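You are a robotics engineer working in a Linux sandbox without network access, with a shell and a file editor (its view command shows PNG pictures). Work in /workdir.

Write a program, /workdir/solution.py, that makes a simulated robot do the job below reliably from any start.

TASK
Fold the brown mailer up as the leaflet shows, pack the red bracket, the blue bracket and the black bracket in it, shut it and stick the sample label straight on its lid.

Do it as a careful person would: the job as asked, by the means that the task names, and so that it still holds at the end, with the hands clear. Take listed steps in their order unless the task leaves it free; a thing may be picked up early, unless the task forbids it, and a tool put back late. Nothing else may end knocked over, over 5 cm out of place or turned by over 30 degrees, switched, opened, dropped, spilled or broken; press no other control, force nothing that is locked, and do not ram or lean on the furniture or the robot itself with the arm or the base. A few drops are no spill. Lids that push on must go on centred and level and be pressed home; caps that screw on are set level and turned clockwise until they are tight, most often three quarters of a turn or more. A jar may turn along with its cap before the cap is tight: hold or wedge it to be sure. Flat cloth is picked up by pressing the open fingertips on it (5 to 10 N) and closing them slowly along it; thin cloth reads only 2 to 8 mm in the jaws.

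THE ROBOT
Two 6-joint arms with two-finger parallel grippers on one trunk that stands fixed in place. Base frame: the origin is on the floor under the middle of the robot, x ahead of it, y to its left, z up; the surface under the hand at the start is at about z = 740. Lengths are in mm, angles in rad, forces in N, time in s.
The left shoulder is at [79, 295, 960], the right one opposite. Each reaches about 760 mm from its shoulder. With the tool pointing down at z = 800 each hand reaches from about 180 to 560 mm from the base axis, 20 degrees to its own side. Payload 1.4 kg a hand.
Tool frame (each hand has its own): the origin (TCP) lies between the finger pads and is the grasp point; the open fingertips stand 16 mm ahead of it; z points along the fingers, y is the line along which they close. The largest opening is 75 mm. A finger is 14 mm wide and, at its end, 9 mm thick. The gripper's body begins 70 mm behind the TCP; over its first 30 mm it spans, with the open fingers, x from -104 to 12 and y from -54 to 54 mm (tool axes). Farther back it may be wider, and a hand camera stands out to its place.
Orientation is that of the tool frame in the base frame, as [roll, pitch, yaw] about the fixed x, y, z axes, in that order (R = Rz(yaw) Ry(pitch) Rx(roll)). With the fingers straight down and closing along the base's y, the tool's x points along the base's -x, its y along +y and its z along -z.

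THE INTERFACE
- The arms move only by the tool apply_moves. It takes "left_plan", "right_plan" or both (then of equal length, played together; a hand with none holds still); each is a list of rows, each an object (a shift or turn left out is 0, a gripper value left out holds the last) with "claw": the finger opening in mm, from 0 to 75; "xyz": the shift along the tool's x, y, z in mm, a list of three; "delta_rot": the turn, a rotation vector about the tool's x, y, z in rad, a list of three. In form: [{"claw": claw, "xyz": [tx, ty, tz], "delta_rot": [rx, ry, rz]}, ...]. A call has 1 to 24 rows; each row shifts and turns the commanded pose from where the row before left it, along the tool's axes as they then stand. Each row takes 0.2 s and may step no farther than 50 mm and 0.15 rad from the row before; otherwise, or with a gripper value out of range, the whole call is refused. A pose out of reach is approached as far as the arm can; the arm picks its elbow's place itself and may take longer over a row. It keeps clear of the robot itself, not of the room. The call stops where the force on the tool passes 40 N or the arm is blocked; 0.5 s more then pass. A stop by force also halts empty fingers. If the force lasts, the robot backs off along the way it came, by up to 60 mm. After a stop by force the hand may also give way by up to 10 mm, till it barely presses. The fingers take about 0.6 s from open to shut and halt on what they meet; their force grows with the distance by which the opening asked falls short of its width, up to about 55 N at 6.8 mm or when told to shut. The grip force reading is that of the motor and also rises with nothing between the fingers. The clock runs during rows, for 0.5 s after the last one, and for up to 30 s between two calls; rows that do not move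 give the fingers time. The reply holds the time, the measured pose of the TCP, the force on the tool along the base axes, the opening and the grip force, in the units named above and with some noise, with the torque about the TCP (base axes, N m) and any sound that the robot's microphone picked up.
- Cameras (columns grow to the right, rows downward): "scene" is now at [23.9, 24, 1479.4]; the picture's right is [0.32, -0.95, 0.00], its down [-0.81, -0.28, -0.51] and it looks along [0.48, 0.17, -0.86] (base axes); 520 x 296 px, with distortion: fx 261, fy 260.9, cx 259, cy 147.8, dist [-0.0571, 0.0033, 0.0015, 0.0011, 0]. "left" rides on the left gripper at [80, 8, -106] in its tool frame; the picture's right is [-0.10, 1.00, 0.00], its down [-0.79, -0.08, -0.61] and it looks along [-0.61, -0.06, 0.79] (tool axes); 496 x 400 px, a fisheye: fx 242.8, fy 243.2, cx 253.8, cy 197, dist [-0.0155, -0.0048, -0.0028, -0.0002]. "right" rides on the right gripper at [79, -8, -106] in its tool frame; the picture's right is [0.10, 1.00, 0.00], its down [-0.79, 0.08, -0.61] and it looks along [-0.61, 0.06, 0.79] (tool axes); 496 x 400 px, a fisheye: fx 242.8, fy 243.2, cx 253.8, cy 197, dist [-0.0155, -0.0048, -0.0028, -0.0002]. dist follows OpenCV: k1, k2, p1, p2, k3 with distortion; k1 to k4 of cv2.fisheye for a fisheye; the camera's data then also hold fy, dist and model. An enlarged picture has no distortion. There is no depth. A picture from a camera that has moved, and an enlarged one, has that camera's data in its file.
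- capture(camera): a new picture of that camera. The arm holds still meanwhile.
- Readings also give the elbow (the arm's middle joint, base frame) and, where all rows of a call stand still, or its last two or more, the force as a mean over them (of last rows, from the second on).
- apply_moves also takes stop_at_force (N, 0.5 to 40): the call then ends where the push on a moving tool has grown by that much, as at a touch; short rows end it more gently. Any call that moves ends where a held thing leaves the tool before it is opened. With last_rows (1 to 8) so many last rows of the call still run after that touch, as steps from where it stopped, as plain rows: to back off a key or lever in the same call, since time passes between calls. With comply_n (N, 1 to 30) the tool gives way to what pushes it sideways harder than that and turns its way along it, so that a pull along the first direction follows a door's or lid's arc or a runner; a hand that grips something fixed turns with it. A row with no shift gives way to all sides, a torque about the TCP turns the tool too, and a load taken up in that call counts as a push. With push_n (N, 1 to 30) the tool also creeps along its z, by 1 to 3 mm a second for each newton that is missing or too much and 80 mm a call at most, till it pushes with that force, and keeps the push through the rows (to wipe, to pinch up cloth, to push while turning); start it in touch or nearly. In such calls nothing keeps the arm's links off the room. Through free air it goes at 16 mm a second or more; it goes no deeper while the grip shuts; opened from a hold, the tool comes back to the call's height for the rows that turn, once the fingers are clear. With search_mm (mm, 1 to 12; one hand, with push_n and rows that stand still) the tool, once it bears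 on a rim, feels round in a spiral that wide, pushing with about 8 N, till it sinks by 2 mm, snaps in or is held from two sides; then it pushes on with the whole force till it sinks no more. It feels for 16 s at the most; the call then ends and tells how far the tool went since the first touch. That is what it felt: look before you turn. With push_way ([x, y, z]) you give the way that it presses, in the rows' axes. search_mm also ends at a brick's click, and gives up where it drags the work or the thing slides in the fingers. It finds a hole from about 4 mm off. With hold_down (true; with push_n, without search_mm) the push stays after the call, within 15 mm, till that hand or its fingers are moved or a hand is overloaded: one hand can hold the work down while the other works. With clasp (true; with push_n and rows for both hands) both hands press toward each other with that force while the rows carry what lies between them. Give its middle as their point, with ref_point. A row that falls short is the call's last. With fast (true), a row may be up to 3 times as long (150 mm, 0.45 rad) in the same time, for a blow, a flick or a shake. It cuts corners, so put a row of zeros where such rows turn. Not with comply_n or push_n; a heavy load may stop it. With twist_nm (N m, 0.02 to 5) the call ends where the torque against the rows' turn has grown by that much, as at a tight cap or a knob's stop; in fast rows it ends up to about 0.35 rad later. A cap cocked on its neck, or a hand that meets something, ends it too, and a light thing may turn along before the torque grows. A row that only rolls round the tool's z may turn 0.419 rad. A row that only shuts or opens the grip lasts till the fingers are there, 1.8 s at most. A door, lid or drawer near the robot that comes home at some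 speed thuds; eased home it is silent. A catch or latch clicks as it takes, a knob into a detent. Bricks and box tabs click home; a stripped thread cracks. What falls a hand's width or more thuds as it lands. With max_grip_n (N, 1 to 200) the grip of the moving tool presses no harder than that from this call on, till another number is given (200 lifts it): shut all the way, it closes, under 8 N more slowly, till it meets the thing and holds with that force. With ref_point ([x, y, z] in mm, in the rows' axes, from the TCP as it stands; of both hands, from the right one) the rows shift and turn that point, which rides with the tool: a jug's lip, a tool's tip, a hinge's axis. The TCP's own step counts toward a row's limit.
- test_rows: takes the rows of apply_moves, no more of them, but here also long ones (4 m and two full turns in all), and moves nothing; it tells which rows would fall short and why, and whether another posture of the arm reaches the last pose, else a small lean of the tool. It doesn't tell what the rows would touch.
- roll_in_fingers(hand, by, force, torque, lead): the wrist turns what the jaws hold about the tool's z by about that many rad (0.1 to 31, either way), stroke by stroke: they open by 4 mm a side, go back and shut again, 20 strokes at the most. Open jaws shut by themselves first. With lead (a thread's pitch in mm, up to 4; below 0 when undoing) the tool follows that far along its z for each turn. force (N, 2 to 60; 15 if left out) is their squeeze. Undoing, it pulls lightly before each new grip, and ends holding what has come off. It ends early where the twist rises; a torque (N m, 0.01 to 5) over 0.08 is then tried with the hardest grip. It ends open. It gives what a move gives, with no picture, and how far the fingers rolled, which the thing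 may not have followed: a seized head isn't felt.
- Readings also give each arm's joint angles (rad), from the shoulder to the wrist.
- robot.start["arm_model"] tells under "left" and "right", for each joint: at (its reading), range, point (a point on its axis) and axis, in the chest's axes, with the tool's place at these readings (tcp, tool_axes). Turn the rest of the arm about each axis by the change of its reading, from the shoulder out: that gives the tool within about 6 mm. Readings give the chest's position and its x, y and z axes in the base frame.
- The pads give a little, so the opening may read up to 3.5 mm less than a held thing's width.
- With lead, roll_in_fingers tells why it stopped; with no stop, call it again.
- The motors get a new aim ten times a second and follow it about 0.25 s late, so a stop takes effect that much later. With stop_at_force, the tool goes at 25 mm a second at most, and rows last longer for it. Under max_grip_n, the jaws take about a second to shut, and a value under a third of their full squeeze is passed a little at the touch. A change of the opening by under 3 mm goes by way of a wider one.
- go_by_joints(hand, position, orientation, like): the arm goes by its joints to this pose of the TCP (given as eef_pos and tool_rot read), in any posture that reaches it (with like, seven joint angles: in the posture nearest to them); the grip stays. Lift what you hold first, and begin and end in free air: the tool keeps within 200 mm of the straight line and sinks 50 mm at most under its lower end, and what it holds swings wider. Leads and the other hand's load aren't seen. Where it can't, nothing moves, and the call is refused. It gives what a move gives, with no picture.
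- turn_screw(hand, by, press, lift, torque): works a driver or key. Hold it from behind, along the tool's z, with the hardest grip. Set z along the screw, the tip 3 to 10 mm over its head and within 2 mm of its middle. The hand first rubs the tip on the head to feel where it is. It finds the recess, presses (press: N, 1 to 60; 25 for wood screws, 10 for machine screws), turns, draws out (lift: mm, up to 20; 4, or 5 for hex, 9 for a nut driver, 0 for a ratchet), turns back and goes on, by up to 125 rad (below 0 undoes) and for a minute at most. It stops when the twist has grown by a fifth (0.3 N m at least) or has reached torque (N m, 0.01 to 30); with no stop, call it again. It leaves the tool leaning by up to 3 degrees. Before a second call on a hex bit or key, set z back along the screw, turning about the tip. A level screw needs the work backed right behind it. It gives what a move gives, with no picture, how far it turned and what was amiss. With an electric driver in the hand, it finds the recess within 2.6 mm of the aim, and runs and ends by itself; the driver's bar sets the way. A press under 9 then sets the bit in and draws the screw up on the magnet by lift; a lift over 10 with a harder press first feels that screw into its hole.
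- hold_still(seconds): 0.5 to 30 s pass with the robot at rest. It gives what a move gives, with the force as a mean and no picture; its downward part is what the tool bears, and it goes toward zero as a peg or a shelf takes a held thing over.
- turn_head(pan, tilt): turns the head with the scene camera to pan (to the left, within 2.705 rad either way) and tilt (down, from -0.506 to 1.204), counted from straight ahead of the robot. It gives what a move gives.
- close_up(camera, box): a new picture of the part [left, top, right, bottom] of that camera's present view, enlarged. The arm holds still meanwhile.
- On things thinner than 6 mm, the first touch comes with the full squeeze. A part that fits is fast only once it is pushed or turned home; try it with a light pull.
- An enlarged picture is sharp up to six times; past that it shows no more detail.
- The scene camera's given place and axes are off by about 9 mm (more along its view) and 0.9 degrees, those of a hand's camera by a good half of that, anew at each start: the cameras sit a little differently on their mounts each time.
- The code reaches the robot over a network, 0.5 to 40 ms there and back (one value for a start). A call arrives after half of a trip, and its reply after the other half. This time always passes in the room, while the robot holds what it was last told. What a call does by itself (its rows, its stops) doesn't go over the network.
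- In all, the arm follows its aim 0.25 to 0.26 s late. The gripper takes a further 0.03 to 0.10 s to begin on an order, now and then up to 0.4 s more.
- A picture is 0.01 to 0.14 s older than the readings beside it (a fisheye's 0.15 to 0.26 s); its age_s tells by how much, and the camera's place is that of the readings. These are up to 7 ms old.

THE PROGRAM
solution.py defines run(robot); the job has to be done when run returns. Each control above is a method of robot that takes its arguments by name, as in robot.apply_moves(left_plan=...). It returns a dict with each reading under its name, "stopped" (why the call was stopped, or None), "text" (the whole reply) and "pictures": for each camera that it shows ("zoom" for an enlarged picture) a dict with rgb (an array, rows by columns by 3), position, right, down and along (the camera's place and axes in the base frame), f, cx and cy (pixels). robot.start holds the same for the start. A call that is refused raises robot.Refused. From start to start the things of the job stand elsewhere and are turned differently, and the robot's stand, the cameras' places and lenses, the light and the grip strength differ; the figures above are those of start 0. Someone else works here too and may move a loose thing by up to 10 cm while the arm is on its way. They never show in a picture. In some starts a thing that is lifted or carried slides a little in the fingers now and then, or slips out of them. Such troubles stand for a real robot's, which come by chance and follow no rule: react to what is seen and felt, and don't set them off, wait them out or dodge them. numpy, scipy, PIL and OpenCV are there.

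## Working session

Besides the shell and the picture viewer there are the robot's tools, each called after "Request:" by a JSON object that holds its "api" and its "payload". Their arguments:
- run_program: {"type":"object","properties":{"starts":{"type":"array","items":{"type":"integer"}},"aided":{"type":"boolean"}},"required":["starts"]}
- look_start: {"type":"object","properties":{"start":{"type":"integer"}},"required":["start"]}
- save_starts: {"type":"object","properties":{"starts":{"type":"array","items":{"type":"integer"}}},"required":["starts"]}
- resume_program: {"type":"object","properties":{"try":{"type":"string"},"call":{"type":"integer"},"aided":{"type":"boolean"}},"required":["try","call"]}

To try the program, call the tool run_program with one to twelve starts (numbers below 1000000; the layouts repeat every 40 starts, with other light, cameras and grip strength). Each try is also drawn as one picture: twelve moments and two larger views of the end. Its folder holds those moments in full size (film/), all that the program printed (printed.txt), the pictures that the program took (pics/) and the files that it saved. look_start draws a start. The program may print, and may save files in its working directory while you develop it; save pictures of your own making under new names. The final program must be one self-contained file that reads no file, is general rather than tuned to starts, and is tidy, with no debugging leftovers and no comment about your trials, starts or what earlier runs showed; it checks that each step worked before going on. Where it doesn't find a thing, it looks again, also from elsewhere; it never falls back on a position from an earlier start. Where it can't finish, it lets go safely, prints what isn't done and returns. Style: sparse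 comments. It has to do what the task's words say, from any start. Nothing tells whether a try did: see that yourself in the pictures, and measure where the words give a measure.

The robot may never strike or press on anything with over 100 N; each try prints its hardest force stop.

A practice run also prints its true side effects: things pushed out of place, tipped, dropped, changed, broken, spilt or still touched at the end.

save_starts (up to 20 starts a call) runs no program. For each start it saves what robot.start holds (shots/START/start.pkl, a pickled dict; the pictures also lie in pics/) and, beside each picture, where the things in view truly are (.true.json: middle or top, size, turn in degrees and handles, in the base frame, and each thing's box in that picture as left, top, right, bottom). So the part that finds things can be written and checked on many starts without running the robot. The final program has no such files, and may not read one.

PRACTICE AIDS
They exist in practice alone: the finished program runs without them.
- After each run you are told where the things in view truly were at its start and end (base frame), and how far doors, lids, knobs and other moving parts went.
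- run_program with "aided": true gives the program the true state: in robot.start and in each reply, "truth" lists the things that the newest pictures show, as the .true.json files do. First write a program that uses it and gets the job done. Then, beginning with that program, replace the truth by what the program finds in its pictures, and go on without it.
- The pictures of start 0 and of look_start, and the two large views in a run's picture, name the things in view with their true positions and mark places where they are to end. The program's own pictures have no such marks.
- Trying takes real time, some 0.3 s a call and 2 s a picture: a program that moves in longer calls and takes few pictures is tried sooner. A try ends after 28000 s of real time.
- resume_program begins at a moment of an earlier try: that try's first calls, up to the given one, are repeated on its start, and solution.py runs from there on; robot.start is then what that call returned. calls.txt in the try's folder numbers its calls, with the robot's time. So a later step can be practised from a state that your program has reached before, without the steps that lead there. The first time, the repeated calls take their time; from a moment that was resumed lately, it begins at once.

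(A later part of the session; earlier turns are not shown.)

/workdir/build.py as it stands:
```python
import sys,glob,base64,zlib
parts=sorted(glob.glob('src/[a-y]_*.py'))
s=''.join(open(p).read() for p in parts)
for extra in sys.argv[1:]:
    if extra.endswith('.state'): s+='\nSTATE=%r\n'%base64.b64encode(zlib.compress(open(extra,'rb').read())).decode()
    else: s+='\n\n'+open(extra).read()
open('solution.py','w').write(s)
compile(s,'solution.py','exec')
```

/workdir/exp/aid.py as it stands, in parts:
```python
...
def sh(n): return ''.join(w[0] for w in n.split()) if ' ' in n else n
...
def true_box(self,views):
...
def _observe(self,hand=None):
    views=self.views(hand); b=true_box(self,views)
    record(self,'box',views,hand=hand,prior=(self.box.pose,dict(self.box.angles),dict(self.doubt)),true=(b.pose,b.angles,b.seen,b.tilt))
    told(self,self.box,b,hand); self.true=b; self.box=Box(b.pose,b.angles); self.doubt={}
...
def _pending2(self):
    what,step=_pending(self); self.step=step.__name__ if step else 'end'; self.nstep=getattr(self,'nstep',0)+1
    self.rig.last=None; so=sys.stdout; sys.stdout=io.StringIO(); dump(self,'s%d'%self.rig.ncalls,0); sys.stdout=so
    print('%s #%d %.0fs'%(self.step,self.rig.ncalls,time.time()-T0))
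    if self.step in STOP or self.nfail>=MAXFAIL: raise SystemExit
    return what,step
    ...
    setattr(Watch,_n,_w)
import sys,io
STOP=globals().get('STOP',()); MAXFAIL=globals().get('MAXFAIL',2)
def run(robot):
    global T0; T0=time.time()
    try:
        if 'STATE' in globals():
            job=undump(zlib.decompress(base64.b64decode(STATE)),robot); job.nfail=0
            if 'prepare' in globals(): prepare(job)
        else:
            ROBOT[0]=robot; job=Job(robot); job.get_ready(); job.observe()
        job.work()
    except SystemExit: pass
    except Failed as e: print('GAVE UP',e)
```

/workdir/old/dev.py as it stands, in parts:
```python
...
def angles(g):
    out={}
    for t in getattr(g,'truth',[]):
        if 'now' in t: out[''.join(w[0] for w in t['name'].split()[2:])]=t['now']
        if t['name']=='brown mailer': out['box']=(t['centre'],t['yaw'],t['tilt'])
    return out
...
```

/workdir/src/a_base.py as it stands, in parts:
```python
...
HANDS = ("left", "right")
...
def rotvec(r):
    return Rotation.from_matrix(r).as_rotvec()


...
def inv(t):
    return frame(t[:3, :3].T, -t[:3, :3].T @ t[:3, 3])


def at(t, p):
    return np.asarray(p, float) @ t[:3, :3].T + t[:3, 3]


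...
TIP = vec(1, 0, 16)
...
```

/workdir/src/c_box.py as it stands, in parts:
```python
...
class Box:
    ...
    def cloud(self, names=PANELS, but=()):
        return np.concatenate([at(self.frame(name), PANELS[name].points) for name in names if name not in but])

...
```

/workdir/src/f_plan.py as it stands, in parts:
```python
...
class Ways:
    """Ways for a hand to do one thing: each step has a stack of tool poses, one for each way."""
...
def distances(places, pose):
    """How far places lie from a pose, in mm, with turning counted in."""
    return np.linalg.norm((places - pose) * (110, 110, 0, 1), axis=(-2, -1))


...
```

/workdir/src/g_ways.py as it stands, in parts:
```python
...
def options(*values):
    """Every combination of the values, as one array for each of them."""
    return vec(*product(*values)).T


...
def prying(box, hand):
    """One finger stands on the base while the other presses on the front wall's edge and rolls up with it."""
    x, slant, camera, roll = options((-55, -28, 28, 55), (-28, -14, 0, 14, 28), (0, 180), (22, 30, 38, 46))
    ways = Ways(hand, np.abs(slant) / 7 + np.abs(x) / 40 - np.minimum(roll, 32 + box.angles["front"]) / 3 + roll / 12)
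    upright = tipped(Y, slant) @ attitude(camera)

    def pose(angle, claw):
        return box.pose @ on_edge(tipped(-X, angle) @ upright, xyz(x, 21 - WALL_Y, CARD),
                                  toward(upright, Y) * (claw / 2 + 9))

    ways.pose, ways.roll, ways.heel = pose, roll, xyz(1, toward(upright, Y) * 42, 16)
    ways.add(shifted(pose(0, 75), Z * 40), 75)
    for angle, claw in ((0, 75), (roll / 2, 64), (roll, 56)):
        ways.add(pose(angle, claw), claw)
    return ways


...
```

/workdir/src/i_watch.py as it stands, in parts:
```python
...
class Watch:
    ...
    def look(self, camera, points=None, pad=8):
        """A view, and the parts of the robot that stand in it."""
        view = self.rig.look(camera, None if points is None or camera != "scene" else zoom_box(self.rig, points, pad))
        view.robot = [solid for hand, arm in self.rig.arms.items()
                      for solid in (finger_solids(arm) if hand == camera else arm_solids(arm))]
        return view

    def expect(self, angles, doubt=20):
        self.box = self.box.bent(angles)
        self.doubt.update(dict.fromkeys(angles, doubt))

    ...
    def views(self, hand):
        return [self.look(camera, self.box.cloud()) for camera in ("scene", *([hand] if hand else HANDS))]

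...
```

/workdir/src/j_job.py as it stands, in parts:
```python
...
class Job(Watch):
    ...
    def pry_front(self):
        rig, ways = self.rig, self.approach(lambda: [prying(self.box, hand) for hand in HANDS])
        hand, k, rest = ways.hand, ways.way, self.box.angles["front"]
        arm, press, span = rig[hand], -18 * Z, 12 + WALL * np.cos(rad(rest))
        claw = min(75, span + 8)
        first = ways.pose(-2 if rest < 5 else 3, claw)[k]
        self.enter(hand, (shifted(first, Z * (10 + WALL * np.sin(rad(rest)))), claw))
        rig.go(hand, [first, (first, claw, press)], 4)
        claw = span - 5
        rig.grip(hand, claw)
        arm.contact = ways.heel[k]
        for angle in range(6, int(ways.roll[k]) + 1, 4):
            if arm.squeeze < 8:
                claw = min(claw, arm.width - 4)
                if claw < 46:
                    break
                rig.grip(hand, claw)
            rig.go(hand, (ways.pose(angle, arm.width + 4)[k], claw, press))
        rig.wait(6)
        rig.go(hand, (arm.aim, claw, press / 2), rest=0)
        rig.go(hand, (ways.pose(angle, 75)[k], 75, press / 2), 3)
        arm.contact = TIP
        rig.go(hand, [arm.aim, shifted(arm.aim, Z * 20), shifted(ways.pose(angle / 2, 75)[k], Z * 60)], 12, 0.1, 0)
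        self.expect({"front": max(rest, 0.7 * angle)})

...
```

View /workdir/tmp/m.png

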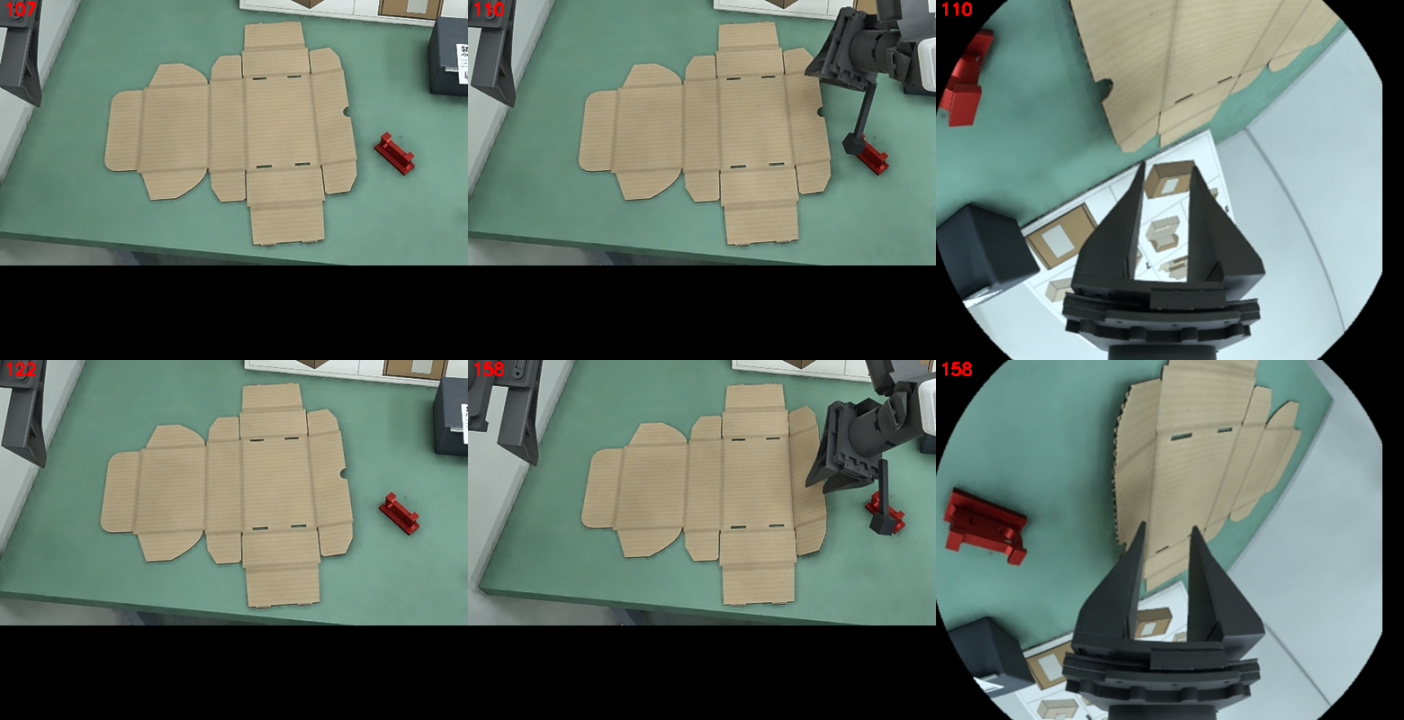

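```bash
cd /workdir && cat >> exp/aid.py <<'E'
def trace(job,names,cams=None,tag=''):
    "prints after every move of these Job methods"
    import traceback
    for fn in ('move','grip','wait'):
        def w(self,*a,_f=getattr(Rig,fn),_fn=fn,**k):
            r=_f(self,*a,**k); st=[f for f in traceback.extract_stack() if f.name in names]
            if st and not any(f.name in ('travel','approach') for f in traceback.extract_stack()):
                hs=[h for h in HANDS if h in k or (_fn=='grip' and a[0]==h)] or [getattr(job,'lasthand','left')]; h=job.lasthand=hs[0]; A=self[h]; n=self.ncalls
                b=true_box(job,[job.look(h if c=='hand' else c,job.box.cloud()) for c in cams]) if cams else job.box; job.true=b
                B=inv(b.pose); e=rotvec((B@A.pose)[:3,:3]@(B@A.aim)[:3,:3].T)
                print('    #%d %s'%(n,_fn[0]),h[0],at(B@A.pose,TIP).round(),'err',(at(B@A.pose,TIP)-at(B@A.aim,TIP)).round(),np.degrees(e).round(),'w%.1f/%.0f g%.0f F%.0f'%(A.width,A.claw,A.squeeze,np.linalg.norm(A.force)),
                      ' '.join('%s=%.0f'%(sh(k),b.angles[k]) for k in WATCHED if k in getattr(b,'seen',[k])),'d%.0f t%d'%(distances(b.pose,job.box.pose),getattr(b,'tilt',0)))
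            return r
        setattr(Rig,fn,w)
E
cat > tmp/cfg.py <<'E'
STOP=('set_front',); MAXFAIL=1; WATCHED=['front']
def prepare(job):
    trace(job,('pry_front','haul'),('hand',)); job.nstep=0
    _p=job.pending
    def p():
        if job.nstep>=2: raise SystemExit
        del job.pending
        try: return _p()
        finally: job.pending=p
    job.pending=p
E
python3 build.py exp/dev.py tmp/cfg.py runs/115_start12/s80.state exp/aid.py
```

```text
(no output)
```

Request:
{"api": "resume_program", "payload": {"try": "115_start12", "call": 80, "aided": true}}

```text
start 12: the program ran to its end; ended at 183 s after 68 calls; force stops 0; side effects: none; picture: runs/116_start12/film.png
truly, at the start (base frame, mm): brown mailer middle [531.0, 77.0, 741.0], turned 11.0 degrees; red bracket middle [478.0, -102.0, 758.0], turned -43.0 degrees; brown mailer inside top [530.0, 81.0, 743.0], turned 11.0 degrees; blue bracket middle [538.0, -336.0, 758.0], turned 37.0 degrees; black bracket middle [399.0, -252.0, 758.0], turned 38.0 degrees; sample label middle [617.0, -220.0, 815.0], turned -89.0 degrees; brown mailer left inner wall middle [347.0, 41.0, 741.0], turned to 0.0 degrees (shut 90.0, open 0.0); brown mailer left wall top middle [379.0, 47.0, 741.0], turned to 0.0 degrees (shut 90.0, open 0.0); brown mailer left back ear middle [402.0, 138.0, 741.0], turned to 0.0 degrees (shut 90.0, open 0.0); brown mailer left outer wall middle [410.0, 54.0, 741.0], turned to -0.0 degrees (shut 90.0, open 0.0); brown mailer left front ear middle [434.0, -28.0, 741.0], turned to -0.0 degrees (shut 90.0, open 0.0); pallet bracket middle [420.0, -423.0, 762.0], turned -93.0 degrees; brown mailer left lid wing middle [396.0, 225.0, 741.0], turned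 to 0.0 degrees (shut 90.0, open 0.0); pallet bracket middle [520.0, -423.0, 762.0], turned -88.0 degrees; pallet bracket middle [420.0, -477.0, 762.0], turned -90.0 degrees; brown mailer back wall middle [514.0, 161.0, 741.0], turned to -0.0 degrees (shut 90.0, open 0.0)
truly, at the end (base frame, mm): brown mailer middle [528.0, 90.0, 742.0], turned 10.0 degrees; red bracket middle [478.0, -102.0, 758.0], turned -43.0 degrees; brown mailer inside top [527.0, 94.0, 743.0], turned 10.0 degrees; blue bracket middle [538.0, -336.0, 758.0], turned 37.0 degrees; black bracket middle [399.0, -252.0, 758.0], turned 38.0 degrees; sample label middle [617.0, -220.0, 815.0], turned -89.0 degrees; pallet bracket middle [420.0, -423.0, 762.0], turned -93.0 degrees; brown mailer left lid wing middle [397.0, 241.0, 742.0], turned to 0.1 degrees (shut 90.0, open 0.0); pallet bracket middle [420.0, -477.0, 762.0], turned -90.0 degrees; brown mailer tuck flap middle [486.0, 336.0, 742.0], turned to 0.0 degrees (shut 90.0, open 0.0); brown mailer lid middle [499.0, 257.0, 742.0], turned to 0.0 degrees (shut 90.0, open 0.0); brown mailer left back ear middle [401.0, 154.0, 742.0], turned to 0.2 degrees (shut 90.0, open 0.0); pallet bracket middle [420.0, -531.0, 762.0], turned -87.0 degrees; pallet bracket middle [520.0, -423.0, 762.0], turned -88.0 degrees; shallow bracket tray middle [470.0, -477.0, 747.0], turned -90.0 degrees; pallet bracket middle [520.0, -477.0, 762.0], turned -92.0 degrees
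truly, parts that move: brown mailer left inner wall turns from 90 (shut) to 0 (open) degrees: 0 at the start, 0 to 0 on the way, -0 at the end; brown mailer left wall top turns from 90 (shut) to 0 (open) degrees: 0 at the start, 0 to 0 on the way, -0 at the end; brown mailer left back ear turns from 90 (shut) to 0 (open) degrees: 0 at the start, 0 to 0.2 on the way, 0.2 at the end; brown mailer left outer wall turns from 90 (shut) to 0 (open) degrees: -0 at the start, -0 to 0.8 on the way, 0.4 at the end; brown mailer left front ear turns from 90 (shut) to 0 (open) degrees: -0 at the start, -0 to 0.1 on the way, 0.1 at the end; brown mailer left lid wing turns from 90 (shut) to 0 (open) degrees: 0 at the start, 0 to 0.1 on the way, 0.1 at the end; brown mailer back wall turns from 90 (shut) to 0 (open) degrees: -0 at the start, -0 to -0 on the way, -0 at the end; brown mailer tuck flap turns from 90 (shut) to 0 (open) degrees: -0 at the start, -0 to -0 on the way, 0 at the end
lift_front #80 0s
    #86 m l [-49. -82.  15.] err [-1.  0.  2.] [-0.  0. -0.] w75.2/75 g0 F2 front=0 d0 t0
    #88 m l [-53. -80.  -1.] err [-5.  2. -4.] [1. 1. 0.] w74.9/75 g0 F19 front=0 d0 t0
    #90 g l [-52. -83.  -2.] err [-4.  0. -5.] [1. 1. 0.] w66.4/65 g8 F17 front=0 d1 t0
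    #92 g l [-51. -83.  -1.] err [-3. -0. -4.] [1. 0. 0.] w63.5/62 g5 F17 front=0 d1 t0
    #94 m l [-51. -82.   4.] err [-3. -3. -6.] [1. 0. 0.] w63.2/62 g4 F20 front=9 d1 t0
    #96 g l [-51. -83.   3.] err [-4. -4. -6.] [1. 0. 0.] w61.1/59 g11 F17 front=9 d1 t0
    #98 m l [-51. -82.   7.] err [-4. -4. -5.] [0. 1. 0.] w60.9/59 g9 F16 front=14 d1 t0
    #100 m l [-52. -80.   8.] err [-4. -3. -7.] [1. 0. 0.] w60.5/59 g8 F16 front=18 d1 t0
    #102 g l [-52. -80.   8.] err [-4. -3. -7.] [0. 0. 0.] w58.8/56 g10 F15 front=18 d1 t0
    #104 m l [-52. -79.   9.] err [-5. -4. -8.] [ 1.  1. -0.] w58.3/56 g9 F16 front=22 d1 t0
    #106 m l [-52. -78.  12.] err [-5. -4. -8.] [ 1.  1. -0.] w58.1/56 g7 F16 front=27 d1 t0
    #108 g l [-53. -78.  11.] err [-5. -3. -9.] [ 1.  1. -0.] w53.3/54 g0 F14 front=7 d3 t0
    #110 m l [-53. -77.  13.] err [-6. -5. -8.] [ 0.  1. -0.] w53.2/54 g0 F15 front=7 d3 t0
    #112 g l [-53. -75.  12.] err [-5. -3. -9.] [ 0.  1. -0.] w48.2/49 g0 F13 front=7 d3 t0
    #114 m l [-54. -73.  13.] err [-6. -5. -9.] [ 0.  1. -1.] w48.1/49 g0 F15 front=7 d3 t0
    #116 w l [-54. -73.  13.] err [-6. -5. -9.] [ 0.  1. -1.] w48.1/49 g0 F14 front=7 d3 t0
    #118 m l [-51. -74.  18.] err [-4. -6. -4.] [-1.  1. -1.] w48.5/49 g0 F6 front=7 d3 t0
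    #120 m l [-50. -86.  24.] err [-3. -3. -4.] [ 0.  1. -0.] w74.7/75 g0 F8 front=7 d8 t0
    #122 m l [-48. -87.  73.] err [-1.  0. -3.] [ 1.  0. -0.] w74.7/75 g0 F7 front=7 d8 t0
   #127 (521 87 10) d8  front=21
lift_front #127 48s
   place (440 230 -120) 14 ['14'] 4s
   #130   front=7
   haul right room -1
    #135 m r [ -22. -113.   27.] err [0. 2. 2.] [ 0. -0. -0.] w30.3/30 g0 F1 front=7 d0 t0
    #137 m r [ -20. -103.   20.] err [ 2. -0.  2.] [ 0. -0. -0.] w30.3/30 g0 F3 front=7 d0 t0
    #139 m r [-26. -88.  34.] err [ 1. -1. -1.] [ 0.  0. -0.] w0.1/0 g40 F3 front=7 d6 t0
While trying to raise the front wall: the fingers missed the front wall
   withdraw #140
   #148 (519 93 10) d6
```

```bash
cd /workdir && python3 - <<'E'
s=open('src/j_job.py').read()
s=s.replace('''            if arm.squeeze < 8:
                claw = min(claw, arm.width - 4)
                if claw < 46:''','''            if arm.squeeze < 7.5:
                claw -= 3.3
                if claw < 42:''')
open('src/j_job.py','w').write(s)
s=open('exp/aid.py').read()
s=s.replace('''    views=self.views(hand); b=true_box(self,views)
''','''    views=self.views(hand); more=[]; b=true_box(self,views)
    for n in [n for n,d in self.doubt.items() if d>6][:4]:
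        if n not in b.seen:
            more.append(self.look('scene',b.cloud([n]),2)); b=true_box(self,views+more)
''')
s=s.replace("import sys,io\n","import sys,io\nSTEPS=globals().get('STEPS',99)\n")
s=s.replace("if self.step in STOP or self.nfail>=MAXFAIL: raise SystemExit","if self.step in STOP or self.nfail>=MAXFAIL or self.nstep>STEPS: raise SystemExit")
s=s.replace("robot); job.nfail=0","robot); job.nfail=job.nstep=0")
open('exp/aid.py','w').write(s)
E
cat > tmp/cfg.py <<'E'
STOP=('set_front',); MAXFAIL=1; WATCHED=['front']; STEPS=2
def prepare(job): trace(job,('pry_front','haul'),('hand',))
E
python3 build.py exp/dev.py tmp/cfg.py runs/115_start2/s81.state exp/aid.py
```

```text
(no output)
```

Request:
{"api": "resume_program", "payload": {"try": "115_start2", "call": 81, "aided": true}}

```text
start 2: the program ran to its end; ended at 173 s after 72 calls; force stops 0; side effects: none; picture: runs/117_start2/film.png
truly, at the start (base frame, mm): brown mailer middle [447.0, 358.0, 741.0], turned -94.0 degrees; red bracket middle [392.0, -94.0, 758.0], turned -6.0 degrees; brown mailer inside top [451.0, 358.0, 743.0], turned -94.0 degrees; blue bracket middle [465.0, 75.0, 758.0], turned -50.0 degrees; black bracket middle [352.0, 83.0, 758.0], turned 161.0 degrees; sample label middle [627.0, 105.0, 815.0], turned -123.0 degrees; brown mailer right front ear middle [356.0, 249.0, 741.0], turned to -0.0 degrees (shut 90.0, open 0.0); brown mailer front wall middle [362.0, 363.0, 741.0], turned to 0.0 degrees (shut 90.0, open 0.0); brown mailer right outer wall middle [439.0, 236.0, 741.0], turned to -0.0 degrees (shut 90.0, open 0.0); brown mailer right wall top middle [437.0, 203.0, 741.0], turned to 0.0 degrees (shut 90.0, open 0.0); brown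 mailer right inner wall middle [435.0, 172.0, 741.0], turned to 0.0 degrees (shut 90.0, open 0.0); brown mailer left front ear middle [371.0, 478.0, 741.0], turned to -0.0 degrees (shut 90.0, open 0.0); pallet bracket middle [420.0, -223.0, 762.0], turned -93.0 degrees; brown mailer right back ear middle [524.0, 238.0, 741.0], turned to 0.0 degrees (shut 90.0, open 0.0); brown mailer left outer wall middle [455.0, 480.0, 741.0], turned to -0.0 degrees (shut 90.0, open 0.0); brown mailer back wall middle [533.0, 352.0, 741.0], turned to -0.0 degrees (shut 90.0, open 0.0)
truly, at the end (base frame, mm): brown mailer middle [449.0, 358.0, 742.0], turned -94.0 degrees; red bracket middle [392.0, -94.0, 758.0], turned -6.0 degrees; brown mailer inside top [452.0, 358.0, 743.0], turned -94.0 degrees; blue bracket middle [465.0, 75.0, 758.0], turned -50.0 degrees; black bracket middle [352.0, 83.0, 758.0], turned 161.0 degrees; sample label middle [627.0, 105.0, 815.0], turned -123.0 degrees; brown mailer front wall middle [364.0, 364.0, 746.0], turned to 9.4 degrees (shut 90.0, open 0.0); pallet bracket middle [420.0, -331.0, 762.0], turned -87.0 degrees; pallet bracket middle [420.0, -277.0, 762.0], turned -90.0 degrees; brown mailer right front ear middle [357.0, 250.0, 746.0], turned to 0.0 degrees (shut 90.0, open 0.0); pallet bracket middle [420.0, -223.0, 762.0], turned -93.0 degrees; brown mailer left front ear middle [373.0, 479.0, 746.0], turned to 0.0 degrees (shut 90.0, open 0.0); shallow bracket tray middle [470.0, -277.0, 747.0], turned -90.0 degrees; brown mailer right outer wall middle [440.0, 236.0, 742.0], turned to 0.3 degrees (shut 90.0, open 0.0); pallet bracket middle [520.0, -331.0, 762.0], turned -89.0 degrees; brown mailer right wall top middle [437.0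, 204.0, 742.0], turned to -0.0 degrees (shut 90.0, open 0.0)
truly, parts that move: brown mailer right front ear turns from 90 (shut) to 0 (open) degrees: -0 at the start, -0 to -0 on the way, 0 at the end; brown mailer front wall turns from 90 (shut) to 0 (open) degrees: 0 at the start, 0 to 29.2 on the way, 9.4 at the end; brown mailer right outer wall turns from 90 (shut) to 0 (open) degrees: -0 at the start, -0 to 0.3 on the way, 0.3 at the end; brown mailer right wall top turns from 90 (shut) to 0 (open) degrees: 0 at the start, 0 to 0 on the way, -0 at the end; brown mailer right inner wall turns from 90 (shut) to 0 (open) degrees: 0 at the start, 0 to 0 on the way, 0 at the end; brown mailer left front ear turns from 90 (shut) to 0 (open) degrees: -0 at the start, -0 to -0 on the way, 0 at the end; brown mailer right back ear turns from 90 (shut) to 0 (open) degrees: 0 at the start, 0 to 0 on the way, 0 at the end; brown mailer left outer wall turns from 90 (shut) to 0 (open) degrees: -0 at the start, -0 to 0.2 on the way, 0 at the end
0/75 g0 F20 front=0 d0 t0
    #90 g l [-29. -83.   1.] err [-1. -2. -0.] [-0.  0.  0.] w66.5/65 g9 F18 front=0 d1 t0
    #92 m l [-28. -81.   7.] err [-0. -2. -1.] [-0.  0. -0.] w66.1/65 g6 F19 front=10 d1 t0
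    #94 g l [-28. -83.   6.] err [ 1. -4. -1.] [-1.  0. -0.] w63.3/62 g13 F18 front=10 d1 t0
    #96 m l [-28. -82.   9.] err [-0. -5. -1.] [-1.  0. -0.] w63.0/62 g11 F19 front=15 d1 t0
    #98 m l [-28. -81.  11.] err [-0. -5. -2.] [-1.  0. -0.] w62.6/62 g9 F19 front=20 d1 t0
    #100 m l [-30. -79.  14.] err [-2. -4. -2.] [-1.  0. -0.] w60.4/62 g0 F18 front=5 d1 t0
    #102 g l [-29. -77.  14.] err [-1. -3. -2.] [-1.  1. -0.] w57.5/58 g0 F17 front=5 d2 t0
    #104 m l [-29. -75.  16.] err [-1. -5. -2.] [-1.  1. -0.] w57.2/58 g0 F17 front=5 d2 t0
    #106 w l [-29. -75.  16.] err [-1. -5. -2.] [-1.  1. -0.] w57.2/58 g0 F19 front=5 d2 t0
    #108 m l [-29. -76.  17.] err [-1. -5. -1.] [-1.  0. -0.] w57.6/58 g0 F11 front=5 d2 t0
    #110 m l [-30. -83.  21.] err [-2. -5.  0.] [-1.  1. -0.] w74.7/75 g0 F8 front=5 d1 t0
    #112 m l [-28. -80.  72.] err [ 0.  1. -0.] [ 0.  0. -0.] w75.2/75 g0 F10 front=5 d0 t0
   #117   front=5
lift_front #117 41s
    #122 m l [-28. -82.  16.] err [ 0. -0.  0.] [-0. -0. -0.] w75.2/75 g0 F5 front=5 d0 t0
    #124 m l [-30. -83.   2.] err [-2. -1.  0.] [-0.  1.  0.] w74.6/75 g0 F21 front=5 d0 t0
    #126 g l [-30. -81.   1.] err [-2. -1.  0.] [-0.  1. -0.] w66.6/65 g10 F19 front=5 d2 t0
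    #128 m l [-29. -81.   6.] err [-0. -3. -1.] [-0.  0. -0.] w66.1/65 g8 F18 front=14 d2 t0
    #130 m l [-28. -80.   9.] err [-0. -3. -1.] [-1.  0. -0.] w65.8/65 g6 F19 front=20 d2 t0
    #132 g l [-29. -81.   9.] err [-1. -4. -1.] [-1.  0. -0.] w64.1/61 g12 F18 front=20 d2 t0
    #134 m l [-29. -80.  12.] err [-1. -4. -2.] [-1.  0. -0.] w63.4/61 g10 F18 front=24 d2 t0
    #136 m l [-29. -78.  14.] err [-1. -4. -2.] [-1.  0. -0.] w63.1/61 g7 F18 front=29 d2 t0
    #138 g l [-30. -81.  14.] err [-2. -5. -3.] [-1.  1. -0.] w58.4/58 g1 F17 front=24 d0 t0
    #140 m l [-30. -80.  15.] err [-2. -7. -3.] [-1.  1. -0.] w57.2/58 g0 F18 front=9 d0 t0
    #142 w l [-30. -79.  16.] err [-2. -6. -2.] [-1.  1. -0.] w57.2/58 g0 F17 front=9 d0 t0
    #144 m l [-30. -79.  18.] err [-2. -6. -1.] [-2.  0. -0.] w57.8/58 g0 F10 front=9 d0 t0
    #146 m l [-30. -86.  21.] err [-2. -7.  0.] [-2.  1. -0.] w74.4/75 g0 F7 front=9 d1 t0
    #148 m l [-28. -83.  72.] err [ 0.  1. -0.] [ 0.  0. -0.] w74.7/75 g0 F7 front=9 d2 t0
   #153   front=9
lift_front #153 81s
```

```bash
cd /workdir && python3 - <<'E'
s=open('src/j_job.py').read()
s=s.replace("first = ways.pose(-2 if rest < 5 else 3, claw)[k]","first = ways.pose(-2, claw)[k]")
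s=s.replace("self.expect({\"front\": max(rest, 0.7 * angle)})","self.expect({\"front\": max(rest, 0.7 * angle + rest / 2)})")
open('src/j_job.py','w').write(s)
s=open('src/g_ways.py').read()
s=s.replace('''    x, slant, camera, roll = options((-55, -28, 28, 55), (-28, -14, 0, 14, 28), (0, 180), (22, 30, 38, 46))
    ways = Ways(hand, np.abs(slant) / 7 + np.abs(x) / 40 - np.minimum(roll, 32 + box.angles["front"]) / 3 + roll / 12)''','''    rolls = (14,) if box.angles["front"] < 4 else (18, 22, 26, 30, 34)
    x, slant, camera, roll = options((-55, -28, 28, 55), (-28, -14, 0, 14, 28), (0, 180), rolls)
    ways = Ways(hand, np.abs(slant) / 7 + np.abs(x) / 40 - roll / 3)''')
open('src/g_ways.py','w').write(s)
s=open('exp/aid.py').read()
s=s.replace("""if k in getattr(b,'seen',[k])),'d%.0f t%d'%(distances(b.pose,job.box.pose),getattr(b,'tilt',0)))""","""if k in getattr(b,'seen',[k])),'d%.0f t%d'%(distances(b.pose,job.box.pose),getattr(b,'tilt',0)),file=open('trace.txt','a'))""")
open('exp/aid.py','w').write(s)
E
cat > tmp/cfg.py <<'E'
STOP=('set_front',); MAXFAIL=1; WATCHED=['front']; STEPS=4
def prepare(job): trace(job,('pry_front','haul'),('hand',))
E
python3 build.py exp/dev.py tmp/cfg.py runs/115_start12/s80.state exp/aid.py
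```

```text
(no output)
```

Request:
{"api": "resume_program", "payload": {"try": "115_start12", "call": 80, "aided": true}}

```text
start 12: the program ran to its end; ended at 181 s after 75 calls; force stops 0; side effects: none; picture: runs/118_start12/film.png
truly, at the start (base frame, mm): brown mailer middle [531.0, 77.0, 741.0], turned 11.0 degrees; red bracket middle [478.0, -102.0, 758.0], turned -43.0 degrees; brown mailer inside top [530.0, 81.0, 743.0], turned 11.0 degrees; blue bracket middle [538.0, -336.0, 758.0], turned 37.0 degrees; black bracket middle [399.0, -252.0, 758.0], turned 38.0 degrees; sample label middle [617.0, -220.0, 815.0], turned -89.0 degrees; brown mailer left inner wall middle [347.0, 41.0, 741.0], turned to 0.0 degrees (shut 90.0, open 0.0); brown mailer left wall top middle [379.0, 47.0, 741.0], turned to 0.0 degrees (shut 90.0, open 0.0); brown mailer left back ear middle [402.0, 138.0, 741.0], turned to 0.0 degrees (shut 90.0, open 0.0); brown mailer left outer wall middle [410.0, 54.0, 741.0], turned to -0.0 degrees (shut 90.0, open 0.0); brown mailer left front ear middle [434.0, -28.0, 741.0], turned to -0.0 degrees (shut 90.0, open 0.0); pallet bracket middle [420.0, -423.0, 762.0], turned -93.0 degrees; brown mailer left lid wing middle [396.0, 225.0, 741.0], turned to 0.0 degrees (shut 90.0, open 0.0); pallet bracket middle [520.0, -423.0, 762.0], turned -88.0 degrees; pallet bracket middle [420.0, -477.0, 762.0], turned -90.0 degrees; brown mailer back wall middle [514.0, 161.0, 741.0], turned to -0.0 degrees (shut 90.0, open 0.0)
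truly, at the end (base frame, mm): brown mailer middle [529.0, 85.0, 742.0], turned 10.0 degrees; red bracket middle [478.0, -102.0, 758.0], turned -43.0 degrees; brown mailer inside top [529.0, 89.0, 743.0], turned 10.0 degrees; blue bracket middle [538.0, -336.0, 758.0], turned 37.0 degrees; black bracket middle [399.0, -252.0, 758.0], turned 38.0 degrees; sample label middle [617.0, -220.0, 815.0], turned -89.0 degrees; pallet bracket middle [420.0, -423.0, 762.0], turned -93.0 degrees; brown mailer left lid wing middle [397.0, 234.0, 742.0], turned to 0.1 degrees (shut 90.0, open 0.0); pallet bracket middle [420.0, -477.0, 762.0], turned -90.0 degrees; brown mailer tuck flap middle [484.0, 330.0, 741.0], turned to 0.0 degrees (shut 90.0, open 0.0); pallet bracket middle [520.0, -423.0, 762.0], turned -88.0 degrees; pallet bracket middle [420.0, -531.0, 762.0], turned -87.0 degrees; brown mailer lid middle [499.0, 251.0, 741.0], turned to 0.0 degrees (shut 90.0, open 0.0); shallow bracket tray middle [470.0, -477.0, 747.0], turned -90.0 degrees; brown mailer left back ear middle [401.0, 147.0, 742.0], turned to 0.2 degrees (shut 90.0, open 0.0); pallet bracket middle [520.0, -477.0, 762.0], turned -92.0 degrees
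truly, parts that move: brown mailer left inner wall turns from 90 (shut) to 0 (open) degrees: 0 at the start, -0.1 to 0 on the way, -0.1 at the end; brown mailer left wall top turns from 90 (shut) to 0 (open) degrees: 0 at the start, -0.1 to 0 on the way, -0.1 at the end; brown mailer left back ear turns from 90 (shut) to 0 (open) degrees: 0 at the start, 0 to 0.2 on the way, 0.2 at the end; brown mailer left outer wall turns from 90 (shut) to 0 (open) degrees: -0 at the start, -0 to 0.7 on the way, 0.5 at the end; brown mailer left front ear turns from 90 (shut) to 0 (open) degrees: -0 at the start, -0 to 0.4 on the way, 0.4 at the end; brown mailer left lid wing turns from 90 (shut) to 0 (open) degrees: 0 at the start, 0 to 0.1 on the way, 0.1 at the end; brown mailer back wall turns from 90 (shut) to 0 (open) degrees: -0 at the start, -0 to -0 on the way, -0 at the end; brown mailer tuck flap turns from 90 (shut) to 0 (open) degrees: -0 at the start, -0 to -0 on the way, 0 at the end
lift_front #80 0s
   #114 (521 85 11) d5  front=10
lift_front #114 38s
   #117   front=5
  [141] stopped in row 2 (left hand): the arm was blocked (hand on something outside)
While trying to raise the front wall: stopped in row 2 (left hand): the arm was blocked (hand on something outside); the commanded pose is now the measured one
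   withdraw #141
   #155 (520 88 10) d4  
lift_front #155 75s
```

```bash
cd /workdir && cat runs/118_start12/trace.txt
```

```text
    #86 m l [-48. -83.  14.] err [ 0. -1.  1.] [-0. -0. -0.] w75.2/75 g0 F2 front=0 d0 t0
    #88 m l [-52. -80.  -1.] err [-4.  2. -4.] [0. 1. 1.] w75.1/75 g0 F18 front=0 d0 t0
    #90 g l [-51. -83.  -2.] err [-4.  1. -5.] [1. 0. 0.] w65.3/65 g3 F18 front=0 d2 t0
    #92 g l [-52. -84.  -2.] err [-4.  1. -5.] [1. 0. 0.] w62.5/62 g5 F18 front=0 d3 t0
    #94 m l [-51. -83.   4.] err [-3. -2. -5.] [1. 0. 0.] w61.8/62 g2 F19 front=9 d3 t0
    #96 g l [-51. -83.   4.] err [-3. -2. -5.] [0. 0. 0.] w60.1/58 g10 F15 front=9 d3 t0
    #98 m l [-52. -81.   6.] err [-4. -2. -6.] [0. 1. 0.] w59.8/58 g9 F16 front=13 d3 t0
    #100 m l [-52. -81.   8.] err [-4. -3. -6.] [0. 1. 0.] w59.6/58 g8 F16 front=18 d3 t0
    #102 w l [-51. -80.   8.] err [-3. -2. -6.] [0. 1. 0.] w59.4/58 g7 F15 front=18 d3 t0
    #104 m l [-50. -81.  12.] err [-2. -3. -3.] [-0.  0.  0.] w59.5/58 g7 F10 front=18 d3 t0
    #106 m l [-52. -90.  13.] err [-4. -5. -3.] [-0.  1. -0.] w74.7/75 g0 F9 front=5 d5 t0
    #108 m l [-48. -87.  69.] err [ 0. -1. -2.] [0. 0. 0.] w74.9/75 g0 F11 front=5 d5 t0
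    #119 m l [-22. -80.  19.] err [ 0.  2. -0.] [ 0. -0.  0.] w74.9/75 g0 F2 front=5 d0 t0
    #121 m l [-29. -80.  -3.] err [-7.  3. -7.] [ 1.  2. -0.] w75.1/75 g0 F20 front=5 d0 t0
    #123 g l [-27. -80.  -2.] err [-5.  2. -6.] [ 1.  2. -0.] w65.7/65 g6 F17 front=5 d0 t0
    #125 g l [-27. -82.  -1.] err [-5.  1. -5.] [ 1.  1. -0.] w62.9/61 g6 F18 front=5 d1 t0
    #127 m l [-27. -80.   4.] err [-5. -2. -7.] [ 0.  1. -0.] w62.6/61 g4 F16 front=14 d1 t0
    #129 g l [-27. -82.   3.] err [-5. -2. -7.] [-0.  1. -0.] w59.6/58 g5 F15 front=13 d2 t0
    #131 m l [-28. -81.   6.] err [-6. -4. -7.] [ 0.  1. -1.] w59.6/58 g5 F16 front=17 d2 t0
    #133 g l [-28. -82.   6.] err [-6. -5. -7.] [-1.  1. -1.] w56.1/55 g9 F14 front=17 d2 t0
    #135 m l [-26. -81.   8.] err [-5. -6. -7.] [-0.  1. -1.] w55.9/55 g8 F14 front=21 d3 t0
    #137 m l [-25. -80.  10.] err [-6. -6. -8.] [-0.  1. -1.] w55.8/55 g7 F15 front=26 d4 t0
    #139 g l [-26. -82.  11.] err [-6. -7. -7.] [-1.  1. -1.] w52.8/52 g5 F13 front=25 d4 t0
```

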